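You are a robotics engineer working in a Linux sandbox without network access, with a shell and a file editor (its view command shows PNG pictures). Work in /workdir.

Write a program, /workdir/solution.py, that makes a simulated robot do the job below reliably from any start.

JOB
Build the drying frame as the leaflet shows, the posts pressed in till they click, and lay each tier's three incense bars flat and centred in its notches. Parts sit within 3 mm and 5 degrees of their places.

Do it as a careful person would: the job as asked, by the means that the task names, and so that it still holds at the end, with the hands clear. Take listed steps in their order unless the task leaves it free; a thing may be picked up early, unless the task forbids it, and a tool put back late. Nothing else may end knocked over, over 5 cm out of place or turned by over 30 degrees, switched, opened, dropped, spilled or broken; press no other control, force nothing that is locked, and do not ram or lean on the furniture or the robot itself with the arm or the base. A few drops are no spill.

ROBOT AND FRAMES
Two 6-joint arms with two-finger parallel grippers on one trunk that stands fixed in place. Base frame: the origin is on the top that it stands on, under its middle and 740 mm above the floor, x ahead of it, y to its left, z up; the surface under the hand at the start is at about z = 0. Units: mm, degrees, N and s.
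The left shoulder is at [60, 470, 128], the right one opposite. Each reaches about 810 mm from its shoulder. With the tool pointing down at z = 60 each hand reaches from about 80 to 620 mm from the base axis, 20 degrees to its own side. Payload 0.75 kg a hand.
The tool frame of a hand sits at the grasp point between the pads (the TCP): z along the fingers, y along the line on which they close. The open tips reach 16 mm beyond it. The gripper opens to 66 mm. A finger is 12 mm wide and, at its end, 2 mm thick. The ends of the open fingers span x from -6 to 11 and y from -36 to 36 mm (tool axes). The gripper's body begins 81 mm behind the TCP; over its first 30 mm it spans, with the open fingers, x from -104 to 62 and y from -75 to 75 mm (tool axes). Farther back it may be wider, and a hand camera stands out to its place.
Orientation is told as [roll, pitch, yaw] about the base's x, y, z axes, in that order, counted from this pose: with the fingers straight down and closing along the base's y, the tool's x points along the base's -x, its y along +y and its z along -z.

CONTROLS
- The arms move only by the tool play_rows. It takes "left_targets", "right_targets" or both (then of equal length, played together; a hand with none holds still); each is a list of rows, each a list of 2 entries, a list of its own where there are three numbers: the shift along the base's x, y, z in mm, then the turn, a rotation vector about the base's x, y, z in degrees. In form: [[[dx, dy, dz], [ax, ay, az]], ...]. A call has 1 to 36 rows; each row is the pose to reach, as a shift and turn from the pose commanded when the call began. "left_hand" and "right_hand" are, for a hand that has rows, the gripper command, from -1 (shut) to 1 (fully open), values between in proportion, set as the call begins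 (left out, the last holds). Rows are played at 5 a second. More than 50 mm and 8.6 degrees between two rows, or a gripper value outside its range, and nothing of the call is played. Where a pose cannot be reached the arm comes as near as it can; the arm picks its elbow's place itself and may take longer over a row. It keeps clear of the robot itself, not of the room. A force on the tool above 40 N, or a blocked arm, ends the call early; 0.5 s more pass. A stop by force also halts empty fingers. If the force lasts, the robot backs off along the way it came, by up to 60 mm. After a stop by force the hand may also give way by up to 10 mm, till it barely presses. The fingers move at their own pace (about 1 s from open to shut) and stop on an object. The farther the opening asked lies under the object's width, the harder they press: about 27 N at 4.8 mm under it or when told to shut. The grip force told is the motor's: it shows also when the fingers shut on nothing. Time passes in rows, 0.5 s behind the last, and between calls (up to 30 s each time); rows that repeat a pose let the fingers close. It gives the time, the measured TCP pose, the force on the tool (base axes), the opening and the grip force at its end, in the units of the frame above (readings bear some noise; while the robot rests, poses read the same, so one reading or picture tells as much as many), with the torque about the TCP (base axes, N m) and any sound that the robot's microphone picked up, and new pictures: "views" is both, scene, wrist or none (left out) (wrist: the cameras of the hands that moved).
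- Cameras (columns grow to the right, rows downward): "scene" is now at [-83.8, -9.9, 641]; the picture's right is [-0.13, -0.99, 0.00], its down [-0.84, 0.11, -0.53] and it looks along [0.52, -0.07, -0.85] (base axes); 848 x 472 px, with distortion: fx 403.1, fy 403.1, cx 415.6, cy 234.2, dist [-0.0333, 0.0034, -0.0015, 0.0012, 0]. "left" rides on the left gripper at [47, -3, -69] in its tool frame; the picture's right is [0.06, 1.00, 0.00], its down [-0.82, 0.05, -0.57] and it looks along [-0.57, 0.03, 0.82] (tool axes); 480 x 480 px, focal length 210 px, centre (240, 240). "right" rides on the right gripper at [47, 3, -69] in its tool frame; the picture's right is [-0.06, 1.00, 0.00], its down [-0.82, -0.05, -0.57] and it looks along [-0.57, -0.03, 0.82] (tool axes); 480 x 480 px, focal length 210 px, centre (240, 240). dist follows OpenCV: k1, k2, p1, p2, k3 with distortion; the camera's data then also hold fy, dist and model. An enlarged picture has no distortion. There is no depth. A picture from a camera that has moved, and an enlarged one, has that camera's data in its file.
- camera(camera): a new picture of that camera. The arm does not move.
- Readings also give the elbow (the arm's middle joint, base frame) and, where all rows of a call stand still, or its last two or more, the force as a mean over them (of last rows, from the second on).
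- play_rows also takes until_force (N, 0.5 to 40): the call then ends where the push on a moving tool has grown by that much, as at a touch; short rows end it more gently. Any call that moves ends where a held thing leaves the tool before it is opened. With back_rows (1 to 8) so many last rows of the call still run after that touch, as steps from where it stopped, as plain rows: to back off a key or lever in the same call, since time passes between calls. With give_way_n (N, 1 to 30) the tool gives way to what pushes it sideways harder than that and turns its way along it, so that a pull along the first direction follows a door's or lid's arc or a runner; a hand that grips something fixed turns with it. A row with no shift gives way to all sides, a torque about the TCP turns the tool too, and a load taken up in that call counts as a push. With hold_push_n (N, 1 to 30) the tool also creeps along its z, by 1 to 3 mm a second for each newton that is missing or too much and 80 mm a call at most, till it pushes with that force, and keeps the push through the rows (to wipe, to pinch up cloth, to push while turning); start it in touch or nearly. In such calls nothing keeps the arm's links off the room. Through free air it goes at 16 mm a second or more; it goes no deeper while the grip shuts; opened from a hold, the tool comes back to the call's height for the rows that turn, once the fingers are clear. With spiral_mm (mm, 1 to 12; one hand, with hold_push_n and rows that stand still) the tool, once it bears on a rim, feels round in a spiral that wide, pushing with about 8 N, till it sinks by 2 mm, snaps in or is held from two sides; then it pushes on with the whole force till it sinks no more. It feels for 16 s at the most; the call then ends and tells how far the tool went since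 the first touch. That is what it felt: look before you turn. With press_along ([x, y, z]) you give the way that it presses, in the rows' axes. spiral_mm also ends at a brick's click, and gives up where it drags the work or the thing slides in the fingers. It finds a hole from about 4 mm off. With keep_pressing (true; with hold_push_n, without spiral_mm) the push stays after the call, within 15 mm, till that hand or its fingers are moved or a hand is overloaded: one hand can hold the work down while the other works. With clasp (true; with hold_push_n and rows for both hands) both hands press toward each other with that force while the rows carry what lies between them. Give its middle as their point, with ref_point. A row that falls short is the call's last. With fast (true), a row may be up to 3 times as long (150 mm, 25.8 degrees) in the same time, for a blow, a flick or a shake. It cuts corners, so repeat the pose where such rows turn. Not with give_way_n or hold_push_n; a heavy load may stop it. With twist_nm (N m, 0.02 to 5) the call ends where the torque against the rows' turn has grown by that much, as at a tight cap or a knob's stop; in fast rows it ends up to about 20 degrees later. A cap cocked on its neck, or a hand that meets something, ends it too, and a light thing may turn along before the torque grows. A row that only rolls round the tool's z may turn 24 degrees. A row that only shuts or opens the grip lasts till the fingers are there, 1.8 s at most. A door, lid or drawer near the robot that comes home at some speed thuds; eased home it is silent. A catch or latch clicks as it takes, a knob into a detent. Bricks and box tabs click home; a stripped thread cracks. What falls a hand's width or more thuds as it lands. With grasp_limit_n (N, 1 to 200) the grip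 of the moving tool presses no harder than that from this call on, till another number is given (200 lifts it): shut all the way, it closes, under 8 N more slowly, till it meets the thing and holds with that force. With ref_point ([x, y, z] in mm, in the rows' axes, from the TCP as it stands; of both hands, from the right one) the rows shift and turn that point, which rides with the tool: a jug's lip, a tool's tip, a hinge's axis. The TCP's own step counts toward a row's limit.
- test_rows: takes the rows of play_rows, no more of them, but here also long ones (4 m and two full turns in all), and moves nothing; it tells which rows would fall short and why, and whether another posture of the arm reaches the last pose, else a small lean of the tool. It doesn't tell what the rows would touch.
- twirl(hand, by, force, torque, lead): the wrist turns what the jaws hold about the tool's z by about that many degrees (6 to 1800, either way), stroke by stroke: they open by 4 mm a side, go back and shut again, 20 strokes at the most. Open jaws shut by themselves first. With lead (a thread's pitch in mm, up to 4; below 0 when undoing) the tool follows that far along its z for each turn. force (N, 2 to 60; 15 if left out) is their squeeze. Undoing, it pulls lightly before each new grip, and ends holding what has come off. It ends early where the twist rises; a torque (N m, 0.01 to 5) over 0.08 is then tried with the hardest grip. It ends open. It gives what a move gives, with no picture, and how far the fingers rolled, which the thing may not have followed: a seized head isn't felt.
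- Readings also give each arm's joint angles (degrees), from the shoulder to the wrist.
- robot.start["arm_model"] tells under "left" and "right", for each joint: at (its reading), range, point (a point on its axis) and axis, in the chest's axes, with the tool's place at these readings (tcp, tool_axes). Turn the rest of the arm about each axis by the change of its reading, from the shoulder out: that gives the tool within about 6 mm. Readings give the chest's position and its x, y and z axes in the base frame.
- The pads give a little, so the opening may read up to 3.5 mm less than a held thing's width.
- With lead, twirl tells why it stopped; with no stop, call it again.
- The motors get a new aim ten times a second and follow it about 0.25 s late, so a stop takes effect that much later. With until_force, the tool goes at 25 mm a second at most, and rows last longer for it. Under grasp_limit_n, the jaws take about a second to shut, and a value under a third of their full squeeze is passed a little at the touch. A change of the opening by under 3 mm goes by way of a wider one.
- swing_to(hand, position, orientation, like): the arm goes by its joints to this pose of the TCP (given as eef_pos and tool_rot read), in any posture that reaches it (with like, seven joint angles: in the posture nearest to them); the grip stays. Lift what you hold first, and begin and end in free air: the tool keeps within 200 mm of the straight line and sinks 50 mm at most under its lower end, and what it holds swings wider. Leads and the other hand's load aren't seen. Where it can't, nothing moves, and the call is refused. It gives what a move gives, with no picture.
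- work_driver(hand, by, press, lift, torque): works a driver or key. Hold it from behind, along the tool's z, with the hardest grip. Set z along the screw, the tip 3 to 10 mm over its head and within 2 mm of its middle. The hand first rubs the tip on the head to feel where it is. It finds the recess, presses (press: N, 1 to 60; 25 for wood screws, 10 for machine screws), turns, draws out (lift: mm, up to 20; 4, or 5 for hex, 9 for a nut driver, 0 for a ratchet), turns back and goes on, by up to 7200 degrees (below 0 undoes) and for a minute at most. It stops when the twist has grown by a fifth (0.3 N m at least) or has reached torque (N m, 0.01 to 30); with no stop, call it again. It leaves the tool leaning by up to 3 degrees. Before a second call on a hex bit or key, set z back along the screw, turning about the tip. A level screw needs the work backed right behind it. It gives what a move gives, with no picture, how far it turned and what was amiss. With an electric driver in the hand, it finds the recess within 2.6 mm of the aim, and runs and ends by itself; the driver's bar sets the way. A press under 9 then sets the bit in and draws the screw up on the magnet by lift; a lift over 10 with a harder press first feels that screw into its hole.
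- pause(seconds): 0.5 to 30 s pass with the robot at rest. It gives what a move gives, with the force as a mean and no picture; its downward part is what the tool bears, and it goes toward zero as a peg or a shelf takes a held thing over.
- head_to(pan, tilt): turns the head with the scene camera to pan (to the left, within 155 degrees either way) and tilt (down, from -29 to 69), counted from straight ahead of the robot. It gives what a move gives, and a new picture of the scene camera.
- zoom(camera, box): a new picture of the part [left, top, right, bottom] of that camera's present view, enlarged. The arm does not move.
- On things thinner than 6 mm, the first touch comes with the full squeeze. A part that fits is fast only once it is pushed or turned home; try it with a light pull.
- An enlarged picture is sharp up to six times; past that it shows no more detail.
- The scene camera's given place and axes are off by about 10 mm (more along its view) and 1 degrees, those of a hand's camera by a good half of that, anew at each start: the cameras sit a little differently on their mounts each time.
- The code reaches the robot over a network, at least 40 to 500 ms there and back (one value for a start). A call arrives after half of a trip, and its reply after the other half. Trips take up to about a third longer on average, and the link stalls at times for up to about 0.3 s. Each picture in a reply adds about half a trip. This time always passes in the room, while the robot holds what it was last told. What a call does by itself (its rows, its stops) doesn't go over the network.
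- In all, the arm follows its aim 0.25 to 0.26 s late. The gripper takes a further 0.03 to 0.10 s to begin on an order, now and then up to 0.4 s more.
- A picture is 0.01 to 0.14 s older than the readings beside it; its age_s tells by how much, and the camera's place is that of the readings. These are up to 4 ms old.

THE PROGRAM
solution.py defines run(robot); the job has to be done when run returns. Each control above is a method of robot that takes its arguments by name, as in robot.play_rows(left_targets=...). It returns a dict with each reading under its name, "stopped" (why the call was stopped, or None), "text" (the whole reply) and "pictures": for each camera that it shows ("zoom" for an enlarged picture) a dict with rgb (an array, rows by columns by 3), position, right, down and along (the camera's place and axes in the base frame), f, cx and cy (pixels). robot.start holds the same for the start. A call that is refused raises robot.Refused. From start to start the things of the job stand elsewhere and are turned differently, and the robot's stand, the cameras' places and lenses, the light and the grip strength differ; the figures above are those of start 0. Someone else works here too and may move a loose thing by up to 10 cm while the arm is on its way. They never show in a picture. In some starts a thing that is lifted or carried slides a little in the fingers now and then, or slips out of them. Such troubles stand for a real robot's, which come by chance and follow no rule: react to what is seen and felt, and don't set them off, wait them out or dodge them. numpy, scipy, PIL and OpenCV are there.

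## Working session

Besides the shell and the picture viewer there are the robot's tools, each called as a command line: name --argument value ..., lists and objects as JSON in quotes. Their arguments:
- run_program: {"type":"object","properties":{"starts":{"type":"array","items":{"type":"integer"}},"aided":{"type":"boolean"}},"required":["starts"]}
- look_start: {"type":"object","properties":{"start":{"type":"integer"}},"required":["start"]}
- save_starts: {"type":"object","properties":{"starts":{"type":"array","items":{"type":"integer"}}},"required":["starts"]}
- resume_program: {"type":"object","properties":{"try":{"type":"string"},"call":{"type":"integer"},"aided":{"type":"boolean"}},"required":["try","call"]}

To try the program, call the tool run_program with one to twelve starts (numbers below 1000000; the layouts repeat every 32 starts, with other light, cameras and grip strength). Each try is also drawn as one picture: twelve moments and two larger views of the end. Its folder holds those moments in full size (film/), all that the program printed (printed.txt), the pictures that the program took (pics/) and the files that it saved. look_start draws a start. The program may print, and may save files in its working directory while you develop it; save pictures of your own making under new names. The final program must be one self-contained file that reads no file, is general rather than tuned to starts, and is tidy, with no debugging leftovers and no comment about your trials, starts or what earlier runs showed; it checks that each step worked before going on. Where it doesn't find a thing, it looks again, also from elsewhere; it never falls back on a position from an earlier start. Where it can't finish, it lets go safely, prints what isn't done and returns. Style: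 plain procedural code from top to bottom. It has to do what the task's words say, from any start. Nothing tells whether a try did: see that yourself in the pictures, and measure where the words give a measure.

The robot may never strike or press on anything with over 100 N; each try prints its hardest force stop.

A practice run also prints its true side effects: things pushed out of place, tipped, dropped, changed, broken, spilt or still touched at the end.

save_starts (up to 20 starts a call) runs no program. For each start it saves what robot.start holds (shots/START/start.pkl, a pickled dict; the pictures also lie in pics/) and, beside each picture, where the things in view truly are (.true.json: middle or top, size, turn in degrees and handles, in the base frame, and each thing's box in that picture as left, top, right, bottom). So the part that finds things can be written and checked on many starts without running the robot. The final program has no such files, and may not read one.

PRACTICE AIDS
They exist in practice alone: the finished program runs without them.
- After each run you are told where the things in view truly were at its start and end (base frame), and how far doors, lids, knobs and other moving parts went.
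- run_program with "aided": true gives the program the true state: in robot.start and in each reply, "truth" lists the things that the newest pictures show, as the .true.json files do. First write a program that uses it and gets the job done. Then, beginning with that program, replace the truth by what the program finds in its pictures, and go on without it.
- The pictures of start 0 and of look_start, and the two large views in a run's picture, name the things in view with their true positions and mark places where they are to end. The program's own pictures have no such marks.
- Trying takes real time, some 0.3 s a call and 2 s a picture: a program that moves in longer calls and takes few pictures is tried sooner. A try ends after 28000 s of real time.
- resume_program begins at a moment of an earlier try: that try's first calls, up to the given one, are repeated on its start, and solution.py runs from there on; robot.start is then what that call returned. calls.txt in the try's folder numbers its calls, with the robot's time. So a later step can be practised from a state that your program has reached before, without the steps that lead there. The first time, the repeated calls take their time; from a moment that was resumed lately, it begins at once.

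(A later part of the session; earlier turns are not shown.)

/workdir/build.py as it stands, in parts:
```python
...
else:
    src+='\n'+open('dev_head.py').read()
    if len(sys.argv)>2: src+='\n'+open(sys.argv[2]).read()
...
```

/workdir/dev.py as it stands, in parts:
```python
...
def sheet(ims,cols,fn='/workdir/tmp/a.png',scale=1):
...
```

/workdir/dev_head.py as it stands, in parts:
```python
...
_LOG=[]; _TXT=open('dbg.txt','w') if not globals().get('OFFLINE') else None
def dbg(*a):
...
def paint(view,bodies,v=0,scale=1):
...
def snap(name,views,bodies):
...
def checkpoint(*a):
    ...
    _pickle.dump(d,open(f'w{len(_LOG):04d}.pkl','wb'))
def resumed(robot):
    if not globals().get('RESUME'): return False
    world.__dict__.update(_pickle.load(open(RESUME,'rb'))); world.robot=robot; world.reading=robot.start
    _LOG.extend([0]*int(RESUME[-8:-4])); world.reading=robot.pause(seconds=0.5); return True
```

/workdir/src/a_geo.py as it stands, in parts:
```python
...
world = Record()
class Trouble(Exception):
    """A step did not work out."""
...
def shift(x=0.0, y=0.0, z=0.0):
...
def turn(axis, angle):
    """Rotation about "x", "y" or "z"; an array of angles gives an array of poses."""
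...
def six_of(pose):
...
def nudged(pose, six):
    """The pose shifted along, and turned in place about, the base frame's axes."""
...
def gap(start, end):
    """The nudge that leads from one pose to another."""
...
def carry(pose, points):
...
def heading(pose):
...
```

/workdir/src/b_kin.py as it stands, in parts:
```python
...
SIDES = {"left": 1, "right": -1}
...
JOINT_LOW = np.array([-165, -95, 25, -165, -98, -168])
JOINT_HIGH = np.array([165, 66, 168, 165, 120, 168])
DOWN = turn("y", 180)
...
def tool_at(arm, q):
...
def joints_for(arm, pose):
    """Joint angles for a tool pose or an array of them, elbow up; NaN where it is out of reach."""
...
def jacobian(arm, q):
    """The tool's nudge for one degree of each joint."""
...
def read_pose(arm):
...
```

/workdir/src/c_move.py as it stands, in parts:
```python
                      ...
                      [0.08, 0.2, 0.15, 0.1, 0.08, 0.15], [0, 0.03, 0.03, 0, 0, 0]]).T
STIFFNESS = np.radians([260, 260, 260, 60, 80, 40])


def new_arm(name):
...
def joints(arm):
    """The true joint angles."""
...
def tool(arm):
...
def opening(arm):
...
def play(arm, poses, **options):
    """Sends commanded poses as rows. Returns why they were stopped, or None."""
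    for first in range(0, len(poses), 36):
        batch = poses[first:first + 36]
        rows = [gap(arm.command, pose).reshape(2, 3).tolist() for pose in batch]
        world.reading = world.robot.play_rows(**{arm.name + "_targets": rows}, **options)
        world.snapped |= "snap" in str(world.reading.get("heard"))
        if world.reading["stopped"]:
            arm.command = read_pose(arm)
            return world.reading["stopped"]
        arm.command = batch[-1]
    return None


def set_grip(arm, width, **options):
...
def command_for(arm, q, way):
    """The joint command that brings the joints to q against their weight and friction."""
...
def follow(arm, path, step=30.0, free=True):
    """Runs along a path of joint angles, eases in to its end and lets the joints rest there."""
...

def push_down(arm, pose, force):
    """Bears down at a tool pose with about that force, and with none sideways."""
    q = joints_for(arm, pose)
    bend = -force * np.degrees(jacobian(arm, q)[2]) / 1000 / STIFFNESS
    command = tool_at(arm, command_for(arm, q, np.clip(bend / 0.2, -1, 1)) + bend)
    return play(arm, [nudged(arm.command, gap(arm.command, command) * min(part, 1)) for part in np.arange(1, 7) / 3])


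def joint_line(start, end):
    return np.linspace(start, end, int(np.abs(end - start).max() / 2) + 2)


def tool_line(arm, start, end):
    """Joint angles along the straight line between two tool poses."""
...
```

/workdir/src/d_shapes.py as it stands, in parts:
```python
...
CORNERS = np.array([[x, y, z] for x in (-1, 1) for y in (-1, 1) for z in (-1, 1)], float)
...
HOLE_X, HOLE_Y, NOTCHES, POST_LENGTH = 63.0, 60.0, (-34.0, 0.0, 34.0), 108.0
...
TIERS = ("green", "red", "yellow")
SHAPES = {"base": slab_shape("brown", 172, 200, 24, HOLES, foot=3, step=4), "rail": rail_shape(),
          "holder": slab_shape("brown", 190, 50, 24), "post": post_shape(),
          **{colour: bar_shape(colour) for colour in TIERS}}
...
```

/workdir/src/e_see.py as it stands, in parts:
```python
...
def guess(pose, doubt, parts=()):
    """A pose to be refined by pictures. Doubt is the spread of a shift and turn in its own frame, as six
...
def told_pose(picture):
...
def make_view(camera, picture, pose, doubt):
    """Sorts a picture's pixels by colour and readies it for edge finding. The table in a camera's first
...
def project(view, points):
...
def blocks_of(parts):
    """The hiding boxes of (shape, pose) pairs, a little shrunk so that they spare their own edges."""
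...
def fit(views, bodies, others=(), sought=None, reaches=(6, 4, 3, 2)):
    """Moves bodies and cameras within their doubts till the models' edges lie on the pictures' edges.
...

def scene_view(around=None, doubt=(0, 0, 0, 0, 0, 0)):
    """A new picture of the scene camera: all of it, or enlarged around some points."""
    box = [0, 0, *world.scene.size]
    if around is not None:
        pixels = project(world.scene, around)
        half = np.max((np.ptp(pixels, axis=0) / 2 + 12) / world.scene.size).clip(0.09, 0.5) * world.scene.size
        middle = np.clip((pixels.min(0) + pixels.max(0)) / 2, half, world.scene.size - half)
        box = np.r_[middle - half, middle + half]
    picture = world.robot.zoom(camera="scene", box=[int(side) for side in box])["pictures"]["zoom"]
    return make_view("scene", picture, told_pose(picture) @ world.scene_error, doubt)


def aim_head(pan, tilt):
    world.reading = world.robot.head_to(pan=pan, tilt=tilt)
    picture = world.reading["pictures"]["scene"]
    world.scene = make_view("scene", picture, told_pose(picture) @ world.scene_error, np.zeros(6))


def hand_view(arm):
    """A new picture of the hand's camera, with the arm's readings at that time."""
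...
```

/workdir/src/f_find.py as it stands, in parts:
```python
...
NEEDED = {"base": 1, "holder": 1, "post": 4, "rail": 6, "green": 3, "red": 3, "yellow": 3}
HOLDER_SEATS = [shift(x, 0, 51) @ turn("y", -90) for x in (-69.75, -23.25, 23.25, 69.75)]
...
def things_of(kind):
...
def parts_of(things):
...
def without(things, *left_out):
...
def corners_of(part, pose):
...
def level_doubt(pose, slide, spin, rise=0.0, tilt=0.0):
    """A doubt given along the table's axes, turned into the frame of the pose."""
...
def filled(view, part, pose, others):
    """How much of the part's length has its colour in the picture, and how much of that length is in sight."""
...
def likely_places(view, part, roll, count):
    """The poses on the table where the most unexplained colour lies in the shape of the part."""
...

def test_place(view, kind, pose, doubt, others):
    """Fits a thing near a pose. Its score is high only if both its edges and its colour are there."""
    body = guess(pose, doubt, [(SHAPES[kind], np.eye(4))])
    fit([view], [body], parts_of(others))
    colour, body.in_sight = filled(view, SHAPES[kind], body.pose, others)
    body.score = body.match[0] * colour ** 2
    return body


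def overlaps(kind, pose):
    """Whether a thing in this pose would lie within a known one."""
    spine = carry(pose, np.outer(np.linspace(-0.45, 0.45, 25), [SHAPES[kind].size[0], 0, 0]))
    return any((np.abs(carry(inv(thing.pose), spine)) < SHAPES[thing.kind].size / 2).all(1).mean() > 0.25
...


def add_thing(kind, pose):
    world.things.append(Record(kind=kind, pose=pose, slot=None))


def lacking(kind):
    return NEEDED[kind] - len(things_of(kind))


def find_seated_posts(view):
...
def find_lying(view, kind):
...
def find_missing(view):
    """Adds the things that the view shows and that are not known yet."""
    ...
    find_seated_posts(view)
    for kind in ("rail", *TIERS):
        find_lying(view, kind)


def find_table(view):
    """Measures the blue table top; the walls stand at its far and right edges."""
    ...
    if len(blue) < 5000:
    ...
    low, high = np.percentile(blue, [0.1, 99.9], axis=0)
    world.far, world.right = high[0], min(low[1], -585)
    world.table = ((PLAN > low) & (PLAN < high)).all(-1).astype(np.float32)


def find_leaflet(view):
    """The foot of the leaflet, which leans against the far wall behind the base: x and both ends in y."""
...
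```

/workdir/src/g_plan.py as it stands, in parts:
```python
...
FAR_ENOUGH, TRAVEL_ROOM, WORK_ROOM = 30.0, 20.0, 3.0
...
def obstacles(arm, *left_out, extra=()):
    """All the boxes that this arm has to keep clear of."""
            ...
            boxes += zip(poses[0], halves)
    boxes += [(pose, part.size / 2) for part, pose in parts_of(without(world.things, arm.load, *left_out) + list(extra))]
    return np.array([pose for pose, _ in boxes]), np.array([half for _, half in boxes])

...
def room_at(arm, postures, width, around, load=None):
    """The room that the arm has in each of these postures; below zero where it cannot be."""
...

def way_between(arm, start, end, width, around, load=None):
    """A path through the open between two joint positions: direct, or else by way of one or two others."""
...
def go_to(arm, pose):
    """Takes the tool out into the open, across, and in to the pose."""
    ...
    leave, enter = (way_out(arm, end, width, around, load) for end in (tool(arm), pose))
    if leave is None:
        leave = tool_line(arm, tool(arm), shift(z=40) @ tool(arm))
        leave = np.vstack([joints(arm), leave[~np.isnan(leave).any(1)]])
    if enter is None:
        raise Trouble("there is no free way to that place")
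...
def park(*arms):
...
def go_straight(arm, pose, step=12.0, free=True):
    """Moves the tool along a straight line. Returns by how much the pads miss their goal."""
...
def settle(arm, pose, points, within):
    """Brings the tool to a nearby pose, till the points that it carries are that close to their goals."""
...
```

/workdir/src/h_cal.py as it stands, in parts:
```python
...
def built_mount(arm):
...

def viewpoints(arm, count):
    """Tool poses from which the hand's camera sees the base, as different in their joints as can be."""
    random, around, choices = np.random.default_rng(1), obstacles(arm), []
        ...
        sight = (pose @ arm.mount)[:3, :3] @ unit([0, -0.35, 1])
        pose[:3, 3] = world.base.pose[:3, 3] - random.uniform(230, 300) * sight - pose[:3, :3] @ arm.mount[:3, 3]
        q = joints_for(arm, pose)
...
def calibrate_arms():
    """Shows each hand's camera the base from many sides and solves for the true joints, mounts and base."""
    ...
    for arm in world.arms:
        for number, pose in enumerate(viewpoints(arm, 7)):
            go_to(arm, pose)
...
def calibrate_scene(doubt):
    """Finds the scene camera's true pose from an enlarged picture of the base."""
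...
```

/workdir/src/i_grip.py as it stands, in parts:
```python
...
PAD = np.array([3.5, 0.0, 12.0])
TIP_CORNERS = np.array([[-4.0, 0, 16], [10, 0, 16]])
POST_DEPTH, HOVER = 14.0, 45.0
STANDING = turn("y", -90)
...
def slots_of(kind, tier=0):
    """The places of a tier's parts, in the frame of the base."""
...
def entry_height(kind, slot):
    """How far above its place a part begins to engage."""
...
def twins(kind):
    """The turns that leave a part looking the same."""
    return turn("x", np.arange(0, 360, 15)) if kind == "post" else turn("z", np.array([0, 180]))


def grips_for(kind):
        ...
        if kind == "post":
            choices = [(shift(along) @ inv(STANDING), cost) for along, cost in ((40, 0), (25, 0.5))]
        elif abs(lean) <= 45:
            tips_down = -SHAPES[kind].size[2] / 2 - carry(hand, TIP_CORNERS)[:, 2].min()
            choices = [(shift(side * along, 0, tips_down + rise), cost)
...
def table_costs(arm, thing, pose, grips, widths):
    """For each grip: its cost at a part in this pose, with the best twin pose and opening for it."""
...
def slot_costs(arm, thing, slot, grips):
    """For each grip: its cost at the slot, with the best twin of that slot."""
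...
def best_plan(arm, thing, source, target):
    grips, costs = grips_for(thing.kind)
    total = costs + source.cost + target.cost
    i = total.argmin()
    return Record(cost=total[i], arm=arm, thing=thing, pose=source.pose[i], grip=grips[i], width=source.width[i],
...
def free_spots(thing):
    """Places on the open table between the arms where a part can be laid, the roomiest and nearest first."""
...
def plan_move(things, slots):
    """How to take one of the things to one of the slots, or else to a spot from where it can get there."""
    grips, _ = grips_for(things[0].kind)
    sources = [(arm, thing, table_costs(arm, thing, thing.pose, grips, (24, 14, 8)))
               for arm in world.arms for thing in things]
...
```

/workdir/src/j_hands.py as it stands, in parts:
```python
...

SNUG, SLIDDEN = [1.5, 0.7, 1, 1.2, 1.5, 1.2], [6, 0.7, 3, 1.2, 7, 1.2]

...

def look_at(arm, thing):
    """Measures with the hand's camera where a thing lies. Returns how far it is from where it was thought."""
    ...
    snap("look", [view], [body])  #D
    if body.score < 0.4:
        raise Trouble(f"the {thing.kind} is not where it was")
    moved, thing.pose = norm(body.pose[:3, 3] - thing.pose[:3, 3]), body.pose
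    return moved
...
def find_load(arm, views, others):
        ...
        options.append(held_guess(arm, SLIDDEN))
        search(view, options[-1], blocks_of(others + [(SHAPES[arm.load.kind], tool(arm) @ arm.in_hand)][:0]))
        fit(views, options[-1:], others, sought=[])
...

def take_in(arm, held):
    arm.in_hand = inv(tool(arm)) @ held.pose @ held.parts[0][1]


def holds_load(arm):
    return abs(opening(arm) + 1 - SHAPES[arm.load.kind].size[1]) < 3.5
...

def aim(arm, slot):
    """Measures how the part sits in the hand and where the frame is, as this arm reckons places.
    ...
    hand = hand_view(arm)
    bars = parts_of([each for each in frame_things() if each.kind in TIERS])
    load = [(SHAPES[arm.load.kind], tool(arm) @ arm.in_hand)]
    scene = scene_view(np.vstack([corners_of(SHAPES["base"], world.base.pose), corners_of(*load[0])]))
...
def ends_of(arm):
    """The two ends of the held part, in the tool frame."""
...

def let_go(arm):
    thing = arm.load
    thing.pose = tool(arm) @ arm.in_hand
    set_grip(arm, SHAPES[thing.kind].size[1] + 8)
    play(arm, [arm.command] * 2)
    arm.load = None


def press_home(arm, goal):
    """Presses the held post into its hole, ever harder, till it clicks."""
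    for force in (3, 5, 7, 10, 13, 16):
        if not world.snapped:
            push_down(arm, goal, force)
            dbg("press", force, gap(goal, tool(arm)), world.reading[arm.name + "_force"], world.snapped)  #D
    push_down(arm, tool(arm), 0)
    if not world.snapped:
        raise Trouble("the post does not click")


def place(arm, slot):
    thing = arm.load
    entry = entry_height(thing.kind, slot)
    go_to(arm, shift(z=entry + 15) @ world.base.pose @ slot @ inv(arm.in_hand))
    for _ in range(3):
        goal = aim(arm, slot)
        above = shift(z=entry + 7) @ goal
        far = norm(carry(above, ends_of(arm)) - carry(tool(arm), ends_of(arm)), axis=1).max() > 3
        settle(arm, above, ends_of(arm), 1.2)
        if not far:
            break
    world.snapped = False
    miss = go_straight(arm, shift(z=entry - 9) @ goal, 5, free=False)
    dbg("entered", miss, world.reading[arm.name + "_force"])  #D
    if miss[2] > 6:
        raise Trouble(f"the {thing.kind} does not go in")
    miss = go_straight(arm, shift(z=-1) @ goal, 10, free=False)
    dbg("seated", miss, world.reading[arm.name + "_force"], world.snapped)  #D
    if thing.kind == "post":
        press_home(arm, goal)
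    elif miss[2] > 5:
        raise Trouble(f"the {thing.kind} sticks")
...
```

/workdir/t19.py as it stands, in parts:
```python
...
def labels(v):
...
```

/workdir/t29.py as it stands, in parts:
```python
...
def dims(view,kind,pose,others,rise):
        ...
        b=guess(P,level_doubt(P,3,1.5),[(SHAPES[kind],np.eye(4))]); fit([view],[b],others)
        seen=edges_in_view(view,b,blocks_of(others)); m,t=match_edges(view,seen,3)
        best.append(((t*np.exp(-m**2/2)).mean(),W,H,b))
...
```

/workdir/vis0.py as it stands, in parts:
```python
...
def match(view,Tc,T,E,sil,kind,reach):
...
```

```bash
cd /workdir; python3 - <<'EOF'
def sub(p,old,new,end=None):
    s=open(p).read()
    if end is not None:
        i=s.index(old); j=s.index(end,i) if end else len(s); s=s[:i]+new+s[j:]
    else:
        assert s.count(old)==1,(p,old,s.count(old)); s=s.replace(old,new)
    open(p,'w').write(s)

# ---- c_move
sub('src/c_move.py','''        if world.reading["stopped"]:
            arm.command = read_pose(arm)
            return world.reading["stopped"]
        arm.command = batch[-1]
    return None
''','''        arm.command = read_pose(arm) if world.reading["stopped"] else batch[-1]
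        if arm.load and opening(arm) < EMPTY:
            raise Trouble(f"the {arm.load.kind} has slipped out")
        if world.reading["stopped"]:
            return world.reading["stopped"]
    return None
''')
sub('src/c_move.py','''STIFFNESS = np.radians([260, 260, 260, 60, 80, 40])
''','''STIFFNESS = np.radians([260, 260, 260, 60, 80, 40])
EMPTY = 5.0
''')
sub('src/c_move.py','def push_down(','''def push_down(arm, pose, force, sway=0.0):
    """Bears down at a tool pose with about that force; with sway, it also rubs round in a circle."""
    q = joints_for(arm, pose)
    if np.isnan(q).any():
        raise Trouble("the place is out of reach")
    bend = -force * np.degrees(jacobian(arm, q)[2]) / 1000 / STIFFNESS
    command = tool_at(arm, command_for(arm, q, np.clip(bend / 0.2, -1, 1)) + bend)
    poses = [nudged(arm.command, gap(arm.command, command) * part / 3) for part in (1, 2, 3)]
    poses += [nudged(command, sway * np.array([np.cos(angle), np.sin(angle), 0, 0, 0, 0.25 * np.sin(2 * angle)]))
              for angle in np.radians(np.arange(0, 450, 30)) if sway]
    return play(arm, poses + [command] * 3)


''','def joint_line')

# ---- f_find
sub('src/f_find.py','def test_place(','''def test_place(view, kind, pose, doubt, others):
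    """Fits a thing near a pose. Its score is high only if both its edges and its colour are there."""
    body = guess(pose, doubt, [(SHAPES[kind], np.eye(4))])
    for _ in range(2 if kind == "holder" else 1):
        posts = [Record(kind="post", pose=body.pose @ seat) for seat in HOLDER_SEATS if kind == "holder"]
        fit([view], [body], parts_of(others + posts))
    colour, body.in_sight = filled(view, SHAPES[kind], body.pose, others + posts)
    body.score = body.match[0] * colour ** 2
    return body


''','def overlaps(')
sub('src/f_find.py','''def lacking(kind):''','''def forget(thing):
    world.things = without(world.things, thing)


def lacking(kind):''')
sub('src/f_find.py','''    for kind in ("rail", *TIERS):
        find_lying(view, kind)
''','''    for kind in ("rail", *TIERS, "post"):
        find_lying(view, kind)


def frame_things():
    return [world.base] + [thing for thing in world.things if thing.slot is not None]


def loose_things():
    return without(world.things, *frame_things(), *[arm.load for arm in world.arms])


def frame_parts():
    """The frame as far as it is built, in the frame of its base. The bars are too lumpy to go by."""
    return [(SHAPES[thing.kind], inv(world.base.pose) @ thing.pose) for thing in frame_things() if thing.kind not in TIERS]


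def laid_bars():
    return [thing for thing in frame_things() if thing.kind in TIERS]


def move_frame(pose):
    world.base.pose = pose
    for thing in frame_things()[1:]:
        thing.pose = pose @ thing.slot


def locate_frame(view, others):
    """Follows the frame if it has slid a little on the table."""
    frame = guess(world.base.pose, [3, 3, 0, 0, 0, 1], frame_parts())
    fit([view], [frame], others)
    dbg("frame", frame.doubt @ frame.steps, frame.match)  #D
    if frame.match[0] < 0.5:
        raise Trouble("the frame is not where it was")
    move_frame(frame.pose)


def find_frame(view):
    """Looks for the frame where it was and all around."""
    frames = [guess(world.base.pose, [3, 3, 0, 0, 0, 1], frame_parts())]
    frames += [guess(world.base.pose @ shift(x, y), [22, 22, 0, 0, 0, 10], frame_parts())
               for x in (0, -35, 35, -70, 70, -105, 105) for y in (0, -50, 50, -100, 100)]
    for tried, frame in enumerate(frames, 1):
        fit([view], [frame], parts_of(laid_bars()))
        if frame.match[0] > 0.75:
            break
    frame = max(frames[:tried], key=lambda frame: frame.match[0])
    dbg("find frame", tried, gap(world.base.pose, frame.pose), frame.match)  #D
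    if frame.match[0] < 0.5:
        raise Trouble("the frame is not in sight")
    move_frame(frame.pose)


def forget_moved(view):
    """Drops from memory the loose things that the view no longer shows in their places."""
    for thing in loose_things():
        doubt = level_doubt(thing.pose, 2, 1, 3, 0.5)
        body = test_place(view, thing.kind, thing.pose, doubt, without(world.things, thing))
        if body.in_sight > 0.3 and body.score < (0.3 if thing.kind == "post" else 0.45):
            dbg("gone", thing.kind, thing.pose[:3, 3], body.score, body.in_sight)  #D
            forget(thing)
''')

# ---- g_plan
sub('src/g_plan.py','''    boxes += [(pose, part.size / 2) for part, pose in parts_of(without(world.things, arm.load, *left_out) + list(extra))]''',
'''    things = without(world.things, *[each.load for each in world.arms], *left_out) + list(extra)
    boxes += [(pose, part.size / 2) for part, pose in parts_of(things)]''')
sub('src/g_plan.py','''    if leave is None:
''','''    if leave is None:
        leave = way_up(arm, width, around, load)
''','    if enter is None:')
sub('src/g_plan.py','def way_between(','''def way_up(arm, width, around, load):
    """From a tight spot straight up: into the open, or as far as the arm reaches."""
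    path = np.vstack([joints(arm), tool_line(arm, tool(arm), shift(z=160) @ tool(arm))[1:]])
    path = path[np.logical_and.accumulate(((path > JOINT_LOW - 3) & (path < JOINT_HIGH + 3)).all(1))]
    if not len(path):
        return joints(arm)[None]
    clear = np.flatnonzero(room_at(arm, path, width, around, load) > TRAVEL_ROOM + 2)
    return path[:clear[0] + 1] if len(clear) else path


def way_between(''')

# ---- h_cal
sub('src/h_cal.py','def viewpoints(arm, count):','def viewpoints(arm, point, count):')
sub('src/h_cal.py','sees the base, as different','sees a point, as different')
sub('src/h_cal.py','pose[:3, 3] = world.base.pose[:3, 3] - random','pose[:3, 3] = point - random')
sub('src/h_cal.py','viewpoints(arm, 7)','viewpoints(arm, base[:3, 3], 7)')

# ---- i_grip
sub('src/i_grip.py','''    return turn("x", np.arange(0, 360, 15)) if kind == "post" else turn("z", np.array([0, 180]))
''','''    ends = turn("z", np.array([0, 180]))
    return (ends[:, None] @ turn("x", np.arange(0, 360, 15))).reshape(-1, 4, 4) if kind == "post" else ends
''')
sub('src/i_grip.py','''            choices = [(shift(along) @ inv(STANDING), cost) for along, cost in ((40, 0), (25, 0.5))]
''','''            choices = [(shift(along) @ inv(STANDING), cost) for along, cost in ((40, 0), (25, 0.5))]
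            choices += [(shift(30) @ inv(STANDING) @ shift(3.2 * np.sign(lean)), 1)] * (abs(lean) >= 45)
''')
sub('src/i_grip.py','''    total = costs + source.cost + target.cost
''','''    total = costs + source.cost + target.cost + world.random.uniform(0, min(world.mishaps, 4), len(costs))
''')
sub('src/i_grip.py','''    sources = [(arm, thing, table_costs''','''    sources = [(arm, thing, table_costs''')

# ---- j_hands
sub('src/j_hands.py','SNUG, SLIDDEN =','''# The doubt about a held part that sits as it was gripped, and about one that may have slid.
SNUG, SLIDDEN = [1.5, 0.7, 1, 1.2, 1.5, 1.2], [9, 0.7, 3, 1.2, 7, 1.2]


''','def look_at(')
sub('src/j_hands.py','''blocks_of(others + [(SHAPES[arm.load.kind], tool(arm) @ arm.in_hand)][:0]))''','''blocks_of(others))''')
sub('src/j_hands.py','''    if body.score < 0.4:
        raise''','''    if body.score < 0.4:
        forget(thing)
        raise''')
sub('src/j_hands.py','def holds_load(arm):','''def grasp(plan):
    arm, thing = plan.arm, plan.thing
    thing.pose = plan.pose
    set_grip(arm, plan.width)
    go_to(arm, shift(z=HOVER) @ thing.pose @ plan.grip)
    if look_at(arm, thing) > 6:
        go_straight(arm, shift(z=HOVER) @ thing.pose @ plan.grip)
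        look_at(arm, thing)
    target = thing.pose @ plan.grip
    top = corners_of(SHAPES[thing.kind], thing.pose)[:, 2].max()
    settle(arm, shift(z=top + 5 - carry(target, TIP_CORNERS)[:, 2].min()) @ target, [PAD], 1.2)
    miss = go_straight(arm, target, 8, free=False)
    dbg("down", miss)  #D
    if norm(miss) > 4.5:
        raise Trouble(f"the fingers do not get down to the {thing.kind}")
    set_grip(arm, 0, grasp_limit_n=12 if thing.kind in TIERS else 200)
    play(arm, [arm.command] * 3)
    dbg("shut", opening(arm), world.reading[arm.name + "_finger_force"], gap(target, tool(arm)))  #D
    if abs(opening(arm) + 1 - SHAPES[thing.kind].size[1]) > 2.5:
        set_grip(arm, max(plan.width, opening(arm) + 6))
        forget(thing)
        raise Trouble(f"the fingers missed the {thing.kind}")
    arm.load, arm.in_hand = thing, shift(*(inv(tool(arm)) @ target)[:3, 3] * [1, 0, 1]) @ inv(plan.grip)
    arm.setbacks = 0


def pick(plan):
    grasp(plan)
    go_straight(plan.arm, shift(z=28) @ tool(plan.arm), 8, free=False)


''','def aim(')
sub('src/j_hands.py','''    bars = parts_of([each for each in frame_things() if each.kind in TIERS])
    load =''','''    bars = parts_of(laid_bars())
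    load =''')
sub('src/j_hands.py','''    take_in(arm, held)
    return frame.pose''','''    if held.match @ held.shown < 0.4 * max(held.shown.sum(), 50):
        raise Trouble(f"it is unclear how the {arm.load.kind} sits in the hand")
    take_in(arm, held)
    return frame.pose''')
sub('src/j_hands.py','def let_go(arm):','''def let_go(arm):
    thing, arm.load = arm.load, None
    thing.pose = tool(arm) @ arm.in_hand
    set_grip(arm, opening(arm) + 9)
    play(arm, [arm.command] * 2)


def height_over(arm, goal):
    return (carry(tool(arm), [PAD]) - carry(goal, [PAD]))[0, 2]


def work_down(arm, goal, height):
    """Bears down on the held part and sways it till it has sunk to that height over its goal."""
    for force, sway in ((4, 2.5), (5, 4), (7, 5), (9, 6.5)):
        if height_over(arm, goal) > height and arm.load.kind not in TIERS:
            push_down(arm, shift(z=height_over(arm, goal)) @ goal, force, sway)
            dbg("sway", force, gap(goal, tool(arm)), world.reading[arm.name + "_force"])  #D
    return height_over(arm, goal) <= height


def press_home(arm, goal):
    """Presses the held post into its hole, ever harder, till it clicks."""
    for force in (3, 5, 7, 10, 13, 16):
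        if not world.snapped:
            push_down(arm, goal, force, 3 * (force > 7))
            dbg("press", force, gap(goal, tool(arm)), world.reading[arm.name + "_force"], world.snapped)  #D
    push_down(arm, tool(arm), 0)
    return world.snapped


def line_up(arm, slot, height):
    """Brings the held part to that height over its slot. Returns the tool pose for the slot itself."""
    for _ in range(4):
        goal = aim(arm, slot)
        above = shift(z=height) @ goal
        far = norm(carry(above, ends_of(arm)) - carry(tool(arm), ends_of(arm)), axis=1).max()
        if far > 14 or room_at(arm, joints_for(arm, above), opening(arm), obstacles(arm))[0] < 0:
            go_to(arm, shift(z=8) @ above)
        else:
            settle(arm, above, ends_of(arm), 1.2)
        if far < 3:
            break
    if far > 6:
        raise Trouble(f"the {arm.load.kind} does not come over its place")
    return goal


def put_in(arm, goal, entry):
    """Lowers the held part into its place. Tells whether it got home."""
    world.snapped = False
    miss = go_straight(arm, shift(z=entry - 9) @ goal, 5, free=False)
    dbg("entered", miss, world.reading[arm.name + "_force"])  #D
    if not work_down(arm, goal, entry - 5.5):
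        return False
    if height_over(arm, goal) > 0:
        miss = go_straight(arm, shift(z=-1) @ goal, 10, free=False)
    dbg("seated", miss, world.reading[arm.name + "_force"], world.snapped)  #D
    return press_home(arm, goal) if arm.load.kind == "post" else work_down(arm, goal, 3.5)


def place(arm, slot):
    thing = arm.load
    entry = entry_height(thing.kind, slot)
    go_to(arm, shift(z=entry + 15) @ world.base.pose @ slot @ inv(arm.in_hand))
    for _ in range(3):
        goal = line_up(arm, slot, entry + 7)
        if put_in(arm, goal, entry):
            let_go(arm)
            thing.slot, thing.pose = slot, world.base.pose @ slot
            return
        go_straight(arm, shift(z=entry + 15) @ goal, 8, free=False)
    raise Trouble(f"the {thing.kind} does not go in")


def lay_down(arm, spot):
    thing, goal = arm.load, spot @ inv(arm.in_hand)
    go_to(arm, shift(z=25) @ goal)
    go_straight(arm, shift(z=-1.5) @ goal, 6, free=False)
    let_go(arm)
    thing.pose = spot


def put_aside(arm):
    """Sets the held part down on a free spot of the table; a post may have to stand there."""
    spots = free_spots(arm.load)
    spots += [shift(z=POST_LENGTH / 2 - 6) @ spot @ STANDING for spot in spots if arm.load.kind == "post"]
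    for spot in spots:
        stop = table_costs(arm, arm.load, spot, inv(arm.in_hand)[None], (10,))
        if np.isfinite(stop.cost[0]):
            return lay_down(arm, stop.pose[0])
    raise Trouble(f"there is no spot to put the {arm.load.kind} down")


def deliver(arm, slots):
    """Puts the held part into the slot that suits the grip best, or down if there is none."""
    best = min((slot_costs(arm, arm.load, slot, inv(arm.in_hand)[None]) for slot in slots), key=lambda each: each.cost[0])
    arm.setbacks += 1
    if np.isfinite(best.cost[0]) and arm.setbacks <= 2:
        place(arm, best.pose[0])
    else:
        put_aside(arm)


def press_again(rail, height):
    """Takes hold of a rail that hangs on its posts and works it down."""
    slot, rail.slot = rail.slot, None
    rail.pose = shift(z=height) @ rail.pose
    try:
        plan = plan_move([rail], [slot])
        grasp(plan)
        work_down(plan.arm, shift(z=-height) @ tool(plan.arm), 0.5)
        let_go(plan.arm)
    finally:
        forget(rail)
        add_thing("rail", world.base.pose @ slot, slot)
    park(plan.arm)


def check_placed(things):
    """Measures parts in the frame. A bar that lies badly counts as loose again. Tells whether all is well."""
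    view = scene_view(corners_of(SHAPES["base"], shift(z=30) @ world.base.pose) + CORNERS * [0, 0, 50])
    locate_frame(view, parts_of(laid_bars()))
    for thing in things:
        doubt = {"post": (1, 0, 2, 0.5), "rail": (0.7, 0.4, 4, 0.5)}.get(thing.kind, (5, 1.5, 0.2, 0.2))
        body = test_place(view, thing.kind, thing.pose, level_doubt(thing.pose, *doubt), without(world.things, thing))
        off = six_of(inv(thing.pose) @ body.pose)
        dbg("placed", thing.kind, off, body.match, body.shown, body.score, body.in_sight)  #D
        snap("placed", [view], [body])  #D
        if thing.kind != "post" and body.score < 0.3:
            forget(thing)
            raise Trouble(f"a {thing.kind} is not in its place")
        if thing.kind == "rail" and off[2] > 2.5:
            press_again(thing, off[2])
            return False
        if thing.kind in TIERS and (abs(off[0]) > 2 or abs(off[1]) > 2.8 or abs(off[5]) > 3):
            thing.slot, thing.pose = None, body.pose
            return False
    return True


''','')
sub('src/f_find.py','''def add_thing(kind, pose):
    world.things.append(Record(kind=kind, pose=pose, slot=None))''','''def add_thing(kind, pose, slot=None):
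    world.things.append(Record(kind=kind, pose=pose, slot=slot))''')
EOF
cat > src/z_run.py <<'EOF'
# ---------------------------------------------------------------- the job

HEAD_TILT = 64
MOST_MISHAPS = 8


def wake_up(robot):
    world.robot, world.reading, world.random = robot, robot.start, np.random.default_rng(0)
    world.things, world.balance, world.scene_error, world.snapped = [], {}, np.eye(4), False
    world.arms = [new_arm(name) for name in SIDES]
    for arm in world.arms:
        arm.mount, arm.parked = built_mount(arm), True
        arm.rest = joints_for(arm, shift(290, 400 * SIDES[arm.name], 275) @ DOWN)
        make_view(arm.name, robot.start["pictures"][arm.name], np.eye(4), np.zeros(6))
        follow(arm, joint_line(joints(arm), arm.rest))


def look_around():
    """Looks for the missing things in enlarged parts of the scene, straight ahead and to both sides."""
    for pan in (0, 35, -35):
        if any(map(lacking, NEEDED)):
            aim_head(pan, HEAD_TILT)
        for left in (0.25, 0, 0.5):
            for top in (0, 0.25, 0.5):
                if any(map(lacking, NEEDED)):
                    find_missing(zoom_view(np.array([left, top, left + 0.5, top + 0.5]) * np.tile(world.scene.size, 2)))
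    if world.pan:
        aim_head(0, HEAD_TILT)


def look_from_above():
    """Looks for the missing things with the hands' cameras, round the frame and all over the table."""
    x, y = world.base.pose[:2, 3]
    for arm in [arm for arm in world.arms if not arm.load]:
        side = SIDES[arm.name]
        for point in ((x, y), (x + 60, y + 170 * side), (520, 400 * side), (250, 330 * side), (120, 150 * side)):
            for pose in viewpoints(arm, np.array([*point, 0]), 2) if any(map(lacking, NEEDED)) else []:
                go_to(arm, pose)
                find_missing(hand_view(arm))
        park(arm)


def get_bearings():
    """Finds the room and the things, and learns the true places of the cameras and hands."""
    world.things = []
    aim_head(0, HEAD_TILT)
    view = scene_view()
    find_table(view)
    find_missing(view)
    look_around()
    if lacking("base"):
        raise Trouble("the base is not in sight")
    world.base = things_of("base")[0]
    world.base.pose = shift(*world.base.pose[:3, 3]) @ turn("z", (heading(world.base.pose) + 90) % 180 - 90)
    world.leaflet, first_seen = find_leaflet(view), world.base.pose
    dbg("room", world.far, world.right, world.leaflet)  #D
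    calibrate_arms()
    again = test_place(scene_view(), "base", first_seen, level_doubt(first_seen, 1, 0.3, 1, 0.3), [])
    dbg("base again", gap(first_seen, again.pose), again.score)  #D
    if again.score < 0.5:
        raise Trouble("the base has been moved")
    world.things = [world.base]
    calibrate_scene([12, 12, 15, 1.2, 1.2, 1.2])
    view = scene_view()
    find_table(view)
    world.leaflet = find_leaflet(view)
    dbg("room", world.far, world.right, world.leaflet)  #D
    survey()


def survey():
    """Checks what is known against a new picture and looks for all that is missing."""
    view = scene_view()
    find_frame(view)
    forget_moved(view)
    find_missing(view)
    look_around()
    look_from_above()
    dbg([(t.kind, t.pose[:2, 3].round().tolist(), round(heading(t.pose))) for t in loose_things()])  #D


def withdraw(arm):
    """After a mishap: finds out whether the hand still holds its part, and takes it out of the way."""
    thing, arm.load = arm.load, None
    if thing:
        set_grip(arm, 0)
        play(arm, [arm.command] * 5)
        if opening(arm) > EMPTY:
            arm.load = thing
        else:
            forget(thing)
    park(arm)


def fill(kind, tier):
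    """Brings parts of a kind to all the slots of their tier."""
    if world.mishaps:
        survey()
    for _ in range(14):
        checkpoint(kind, tier)  #D
        slots = slots_of(kind, tier)
        placed = [thing for thing in frame_things()[1:] if any(norm((thing.slot - slot)[:3, 3]) < 1 for slot in slots)]
        if placed and not check_placed(placed):
            continue
        slots = [slot for slot in slots if not any(norm((thing.slot - slot)[:3, 3]) < 1 for thing in placed)]
        if not slots:
            return
        slots = slots[:1] if kind == "post" else slots
        loaded = [arm for arm in world.arms if arm.load]
        if loaded:
            deliver(loaded[0], slots)
        else:
            plan = plan_move(candidates(kind), slots)
            dbg("plan", kind, plan.arm.name, plan.cost, plan.pose[:3, 3], plan.grip[:3, 3], plan.grip[:3, 2], plan.width, plan.in_frame, plan.goal[:3, 3])  #D
            pick(plan)
            if plan.in_frame:
                place(plan.arm, plan.goal)
            else:
                lay_down(plan.arm, plan.goal)
        park(*world.arms)
    raise Trouble("the parts do not stay in their places")


def candidates(kind):
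    """The loose parts of a kind. One that lies on the frame has to go first."""
    things = [thing for thing in loose_things() if thing.kind == kind]
    if not things:
        raise Trouble(f"no {kind} is in sight")
    return [thing for thing in things if (np.abs(inv(world.base.pose) @ thing.pose)[:2, 3] < [86, 100]).all()] or things


def persist(step, *details):
    """Does a step; after each mishap it takes the hands away and tries again."""
    for world.mishaps in range(MOST_MISHAPS + 1):
        try:
            for arm in world.arms if world.mishaps else []:
                withdraw(arm)
            return step(*details)
        except (Trouble, world.robot.Refused) as trouble:
            print("Mishap:", trouble)
            dbg("MISHAP", trouble)  #D
    raise Trouble("too many mishaps")


def let_go_safely():
    for arm in world.arms:
        if arm.load:
            put_aside(arm)
        park(arm)


def run(robot):
    steps = [("the posts", "post", 0)]
    for tier, colour in enumerate(TIERS):
        steps += [(f"the rails of tier {tier + 1}", "rail", tier), (f"the {colour} bars", colour, tier)]
    wake_up(robot)
    try:
        persist(get_bearings)
        while steps:
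            persist(fill, *steps[0][1:])
            steps.pop(0)
        print("The frame is built and filled.")
    except Trouble:
        print("Not done:", ", ".join(step[0] for step in steps))
        try:
            persist(let_go_safely)
        except Trouble:
            print("The hands could not be taken clear.")
EOF
python3 - <<'EOF'
exec(open('/dev/stdin').read()) if 0 else None
def sub(p,old,new,end=None):
    s=open(p).read()
    if end is not None:
        i=s.index(old); j=s.index(end,i) if end else len(s); s=s[:i]+new+s[j:]
    else:
        assert s.count(old)==1,(p,old,s.count(old)); s=s.replace(old,new)
    open(p,'w').write(s)
sub('src/e_see.py','def scene_view(','''def zoom_view(box, doubt=(0, 0, 0, 0, 0, 0)):
    picture = world.robot.zoom(camera="scene", box=[int(side) for side in box])["pictures"]["zoom"]
    return make_view("scene", picture, told_pose(picture) @ world.scene_error, doubt)


def scene_view(around=None, doubt=(0, 0, 0, 0, 0, 0)):
    """A new picture of the scene camera: all of it, or enlarged around some points."""
    if around is None:
        return zoom_view([0, 0, *world.scene.size], doubt)
    pixels = project(world.scene, around)
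    half = np.max((np.ptp(pixels, axis=0) / 2 + 12) / world.scene.size).clip(0.09, 0.5) * world.scene.size
    middle = np.clip((pixels.min(0) + pixels.max(0)) / 2, half, world.scene.size - half)
    return zoom_view(np.r_[middle - half, middle + half], doubt)


def aim_head(pan, tilt):
    world.reading, world.pan = world.robot.head_to(pan=pan, tilt=tilt), pan
''','    picture = world.reading["pictures"]["scene"]')
sub('src/f_find.py','world.far, world.right = high[0], min(low[1], -585)','world.far, world.right = high[0], np.clip(low[1], -600, -585)')
sub('dev_head.py','def resumed(robot):','''if not globals().get('OFFLINE'):
    _wake_up,_get_bearings=wake_up,get_bearings
    def wake_up(robot):
        if not globals().get('RESUME'): return _wake_up(robot)
        world.__dict__.update(_pickle.load(open(RESUME,'rb'))); world.robot=robot; world.reading=robot.start
        _LOG.extend([0]*int(RESUME[-8:-4])); world.reading=robot.pause(seconds=0.5)
    def get_bearings():
        if not globals().get('RESUME'): _get_bearings()
''','')
import inspect
open('ed.py','w').write('''def sub(p,old,new,end=None):
    p='/workdir/'+p; s=open(p).read()
    if end is not None:
        i=s.index(old); j=s.index(end,i) if end else len(s); s=s[:i]+new+s[j:]
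    else:
        assert s.count(old)==1,(p,old,s.count(old)); s=s.replace(old,new)
    open(p,'w').write(s)
''')
EOF
grep -n "room" runs/0{09,10,14}*/dbg.txt | cut -c1-150 | head -20; cat t23.py | head -30
```

```text
runs/009_start13/dbg.txt:22:[4 8.8] room 765.50 -600 (np.float64(556.665), np.float64(-271.5), np.float64(168.0))
runs/009_start13/dbg.txt:81:[52 154.7] room 755.00 -645.00 (np.float64(549.0), np.float64(-261.0), np.float64(178.5))
runs/009_start19/dbg.txt:22:[4 9.1] room 590.50 -589.00 (np.float64(363.5), np.float64(-149.0), np.float64(301.0))
runs/009_start19/dbg.txt:81:[52 163.0] room 601.00 -592.50 (np.float64(374.0), np.float64(-149.0), np.float64(299.9850000000001))
runs/009_start4/dbg.txt:22:[4 8.8] room 692.00 -600 (np.float64(496.5), np.float64(-262.155), np.float64(171.5))
runs/009_start4/dbg.txt:81:[52 163.6] room 748.00 -648.50 (np.float64(538.5), np.float64(-275.0), np.float64(168.0))
runs/009_start7/dbg.txt:21:[4 9.8] room 688.50 -600 (np.float64(482.5), np.float64(-229.5), np.float64(269.78000000000014))
runs/009_start7/dbg.txt:80:[52 170.2] room 695.50 -638.00 (np.float64(479.0), np.float64(-250.5), np.float64(259.0))
runs/010_start13/dbg.txt:25:[4 8.6] room 769.00 -600 (np.float64(563.0), np.float64(-271.5), np.float64(164.74499999999978))
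runs/010_start13/dbg.txt:84:[52 138.4] room 762.00 -648.50 (np.float64(556.0), np.float64(-261.0), np.float64(178.5))
runs/010_start17/dbg.txt:22:[4 9.6] room 671.00 -585 (np.float64(475.5), np.float64(-187.5), np.float64(245.0))
runs/010_start17/dbg.txt:81:[51 144.9] room 692.00 -592.50 (np.float64(489.5), np.float64(-198.0), np.float64(245.0))
runs/010_start4/dbg.txt:18:[4 8.6] room 695.50 -600 (np.float64(496.5), np.float64(-262.155), np.float64(171.5))
runs/010_start4/dbg.txt:77:[52 146.4] room 748.00 -648.50 (np.float64(538.5), np.float64(-275.0), np.float64(168.0))
runs/014_start13/dbg.txt:27:[4 8.7] room 765.50 -600 (np.float64(559.5), np.float64(-271.5), np.float64(164.5))
runs/014_start13/dbg.txt:86:[52 144.1] room 758.50 -648.50 (np.float64(559.5), np.float64(-261.0), np.float64(179.54999999999984))
runs/014_start17/dbg.txt:22:[4 9.6] room 671.00 -585 (np.float64(475.5), np.float64(-187.5), np.float64(245.0))
runs/014_start17/dbg.txt:81:[51 151.5] room 695.50 -592.50 (np.float64(493.0), np.float64(-194.5), np.float64(248.5))
runs/014_start4/dbg.txt:21:[4 8.6] room 695.50 -600 (np.float64(496.5), np.float64(-262.08500000000004), np.float64(171.5))
runs/014_start4/dbg.txt:80:[52 150.9] room 748.00 -648.50 (np.float64(538.5), np.float64(-275.0), np.float64(168.0))
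exec(open('dev.py').read())
for run in ('009_start4','009_start13','009_start7'):
  L=load(run)
  print([k for k in L[1][2].keys()]) if run=='009_start4' else 0
  for name in SIDES:
    world.reading=L[0][2]; arm=new_arm(name); X=[];Y=[]
    for n,k,r in L[1:]:
        if n!='play_rows' or name+'_targets' not in k: continue
        arm.command=nudged(arm.command,np.ravel(k[name+'_targets'][-1])); world.reading=r
        q=read_joints(arm); qc=joints_for(arm,arm.command)
        J=jacobian(arm,q); w=np.r_[r[name+'_force'],r[name+'_wrist_torque']]
        tau=J[:3].T@w[:3]*180/np.pi/1000+J[3:].T@w[3:]
        X.append(np.c_[np.radians(q-qc),weight_torques(arm,q),np.ones(6)]); Y.append(tau)
    X=np.array(X);Y=np.array(Y); o=[]
    for j in range(6):
        c,*_=np.linalg.lstsq(X[:,j],Y[:,j],rcond=1e-6); o.append(f'K{j+1}={c[0]:.0f}({np.std(X[:,j]@c-Y[:,j]):.2f}/{np.std(Y[:,j]):.2f})')
    print(run,name,*o)
```

```bash
cd /workdir; python3 - <<'EOF'
from ed import sub
sub('src/f_find.py','np.clip(low[1], -600, -585)','min(low[1], -585)')
sub('src/z_run.py','world.leaflet, first_seen = find_leaflet(view), world.base.pose','world.leaflet, world.right, first_seen = find_leaflet(view), max(world.right, -600), world.base.pose')
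EOF
cat > t32.py <<'EOF'
exec(open('dev.py').read())
out=[]
def dbg(*a):
    if a[0]=='seat' or a[1]=='holder': out.append(f"{a[0][0]}{a[-2]:.2f}/{a[-1]:.1f}")
for s in list(range(20))+list(range(32,52)):
    world.reading=pickle.load(open(f'shots/{s}/start.pkl','rb')); world.things=[]; world.balance={}; world.scene_error=np.eye(4)
    p=world.reading['pictures']['scene']; v=make_view('scene',p,told_pose(p),np.zeros(6)); find_table(v); out.clear()
    find_lying(v,'base'); find_lying(v,'holder'); find_seated_posts(v)
    print(s,[h.pose[:2,3].round().tolist() for h in things_of('holder')],*out)
EOF
python3 t32.py
```

```text
0 [[333.0, 284.0]] p0.51/0.7 s0.96/0.9 s0.96/0.9 s0.92/0.9 s0.77/0.9
1 [[446.0, 257.0]] p0.64/0.5 s0.91/0.9 s0.95/0.9 s0.69/0.8 s0.00/0.2
2 [[333.0, 277.0]] p0.79/0.7 s0.97/0.9 s0.99/0.9 s0.97/0.9 s0.84/0.9
3 [] p0.41/0.6
4 [] p0.25/0.6
5 [] p0.45/0.7
6 [[387.0, 305.0]] p0.80/0.7 s0.93/0.9 s0.83/0.9 s0.65/0.9 s0.71/0.9
7 [] p0.33/0.5
8 [[431.0, 299.0]] p0.97/0.7 s0.97/0.9 s0.93/0.9 s0.95/0.9 s0.91/0.9
9 [[429.0, 187.0]] p0.92/0.8 s0.84/0.9 s0.94/0.9 s0.91/0.9 s0.83/0.9
10 [[434.0, 298.0]] p0.64/0.5 s0.71/0.9 s0.80/0.9 s0.70/0.9 s0.72/0.9
11 [[413.0, 220.0]] p0.91/0.7 s1.00/0.9 s0.96/0.9 s0.90/0.9 s0.99/0.9
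12 [[428.0, 262.0]] p0.56/0.5 s0.85/0.9 s0.63/0.9 s0.56/0.5 s0.00/0.0
13 [] p0.39/0.5
14 [[533.0, 283.0]] p0.63/0.4 s0.84/0.9 s0.80/0.9 s0.76/0.9 s0.00/0.4
15 [[387.0, 334.0]] p0.97/0.8 s0.96/0.9 s0.86/0.9 s0.96/0.9 s0.96/0.9
16 [[305.0, 259.0]] p0.81/0.7 s0.95/0.9 s1.00/0.9 s0.96/0.9 s0.87/0.9
17 [[464.0, 325.0]] p0.82/0.7 s0.06/0.2 s0.64/0.9 s0.69/0.9 s0.94/0.9
18 [] p0.48/0.6
19 [[254.0, 328.0]] p0.89/0.8 s0.93/0.9 s0.95/0.9 s1.00/0.9 s0.97/0.9
32 [] p0.42/0.7
33 [[436.0, 281.0]] p0.53/0.6 s0.85/0.9 s0.93/0.9 s0.48/0.6 s0.00/0.0
34 [] p0.31/0.7
35 [[471.0, 287.0]] p0.51/0.6 s0.83/0.9 s0.89/0.8 s0.71/0.9 s0.68/0.9
36 [] p0.26/0.8
37 [] p0.44/0.7
38 [[407.0, 297.0]] p0.91/0.7 s0.97/0.9 s0.96/0.9 s0.96/0.9 s1.00/0.9
39 [[392.0, 262.0]] p0.65/0.5 s0.89/0.9 s0.77/0.9 s0.93/0.9 s0.87/0.8
40 [[434.0, 285.0]] p0.94/0.7 s0.95/0.9 s0.92/0.9 s0.96/0.9 s0.96/0.9
41 [[425.0, 203.0]] p0.95/0.8 s0.70/0.5 s0.96/0.9 s0.99/0.9 s0.96/0.9
42 [[457.0, 314.0]] p0.54/0.5 s0.80/0.9 s0.65/0.9 s0.37/0.9 s0.72/0.9
43 [[436.0, 222.0]] p0.88/0.6 s0.86/0.9 s0.96/0.9 s0.96/0.9 s0.93/0.9
44 [] p0.45/0.6
45 [[408.0, 245.0]] p0.80/0.6 s0.93/0.9 s0.81/0.9 s0.91/0.9 s0.71/0.9
46 [[504.0, 283.0]] p0.62/0.2 s0.61/0.9 s0.70/0.8 s0.00/0.3 s0.00/0.0
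47 [[390.0, 320.0]] p0.97/0.8 s0.84/0.9 s0.82/0.9 s0.95/0.9 s0.96/0.9
48 [[321.0, 259.0]] p0.77/0.7 s1.00/0.9 s0.87/0.9 s0.77/0.9 s0.69/0.9
49 [[484.0, 321.0]] p0.76/0.8 s0.62/0.6 s0.51/0.4 s0.99/0.9 s0.95/0.9
50 [] p0.39/0.6
51 [[265.0, 314.0]] p0.84/0.8 s0.96/0.9 s1.00/0.9 s0.97/0.9 s0.79/0.9
```

```bash
cd /workdir; cat > t33.py <<'EOF'
exec(open('dev.py').read()); exec(open('t19.py').read().split('\n',1)[1].split('def views')[0])
dbg=lambda *a:None; ims=[]
for s in (4,34,36,32):
    world.reading=pickle.load(open(f'shots/{s}/start.pkl','rb')); world.things=[]; world.balance={}; world.scene_error=np.eye(4)
    p=world.reading['pictures']['scene']; v=make_view('scene',p,told_pose(p),np.zeros(6)); find_table(v)
    find_lying(v,'base'); P=likely_places(v,SHAPES['holder'],0,2)[0]
    b=test_place(v,'holder',P,level_doubt(P,5,3,8,.5),world.things); print(P[:3,3],heading(P),b.pose[:3,3],heading(b.pose),b.match,b.score)
    c=project(v,P[None,:3,3])[0].astype(int); cr=lambda im,k:im[(c[1]-70)*k:(c[1]+55)*k,(c[0]-60)*k:(c[0]+60)*k]
    ims+=[cr(paint(v,[b],0,3),3),cv2.resize(cr(labels(v),1),None,fx=3,fy=3,interpolation=0)]
sheet(ims,4)
EOF
python3 t33.py
```

```text
[345.5 307.   12. ] 12.0 [341.06 310.42   5.07] 13.265454193343544 [0.57] 0.2530864197530864
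[338.5 286.   12. ] 4.0 [344.11 288.3   22.19] 3.2240879552289745 [0.54] 0.30578859060402686
[398. 335.  12.] 8.0 [398.7  339.    18.39] 9.242559421274352 [0.56] 0.2643262291066011
[356.  303.5  12. ] 0.0 [355.15 310.21  18.27] 1.3291901467800147 [0.54] 0.4204152249134948
```

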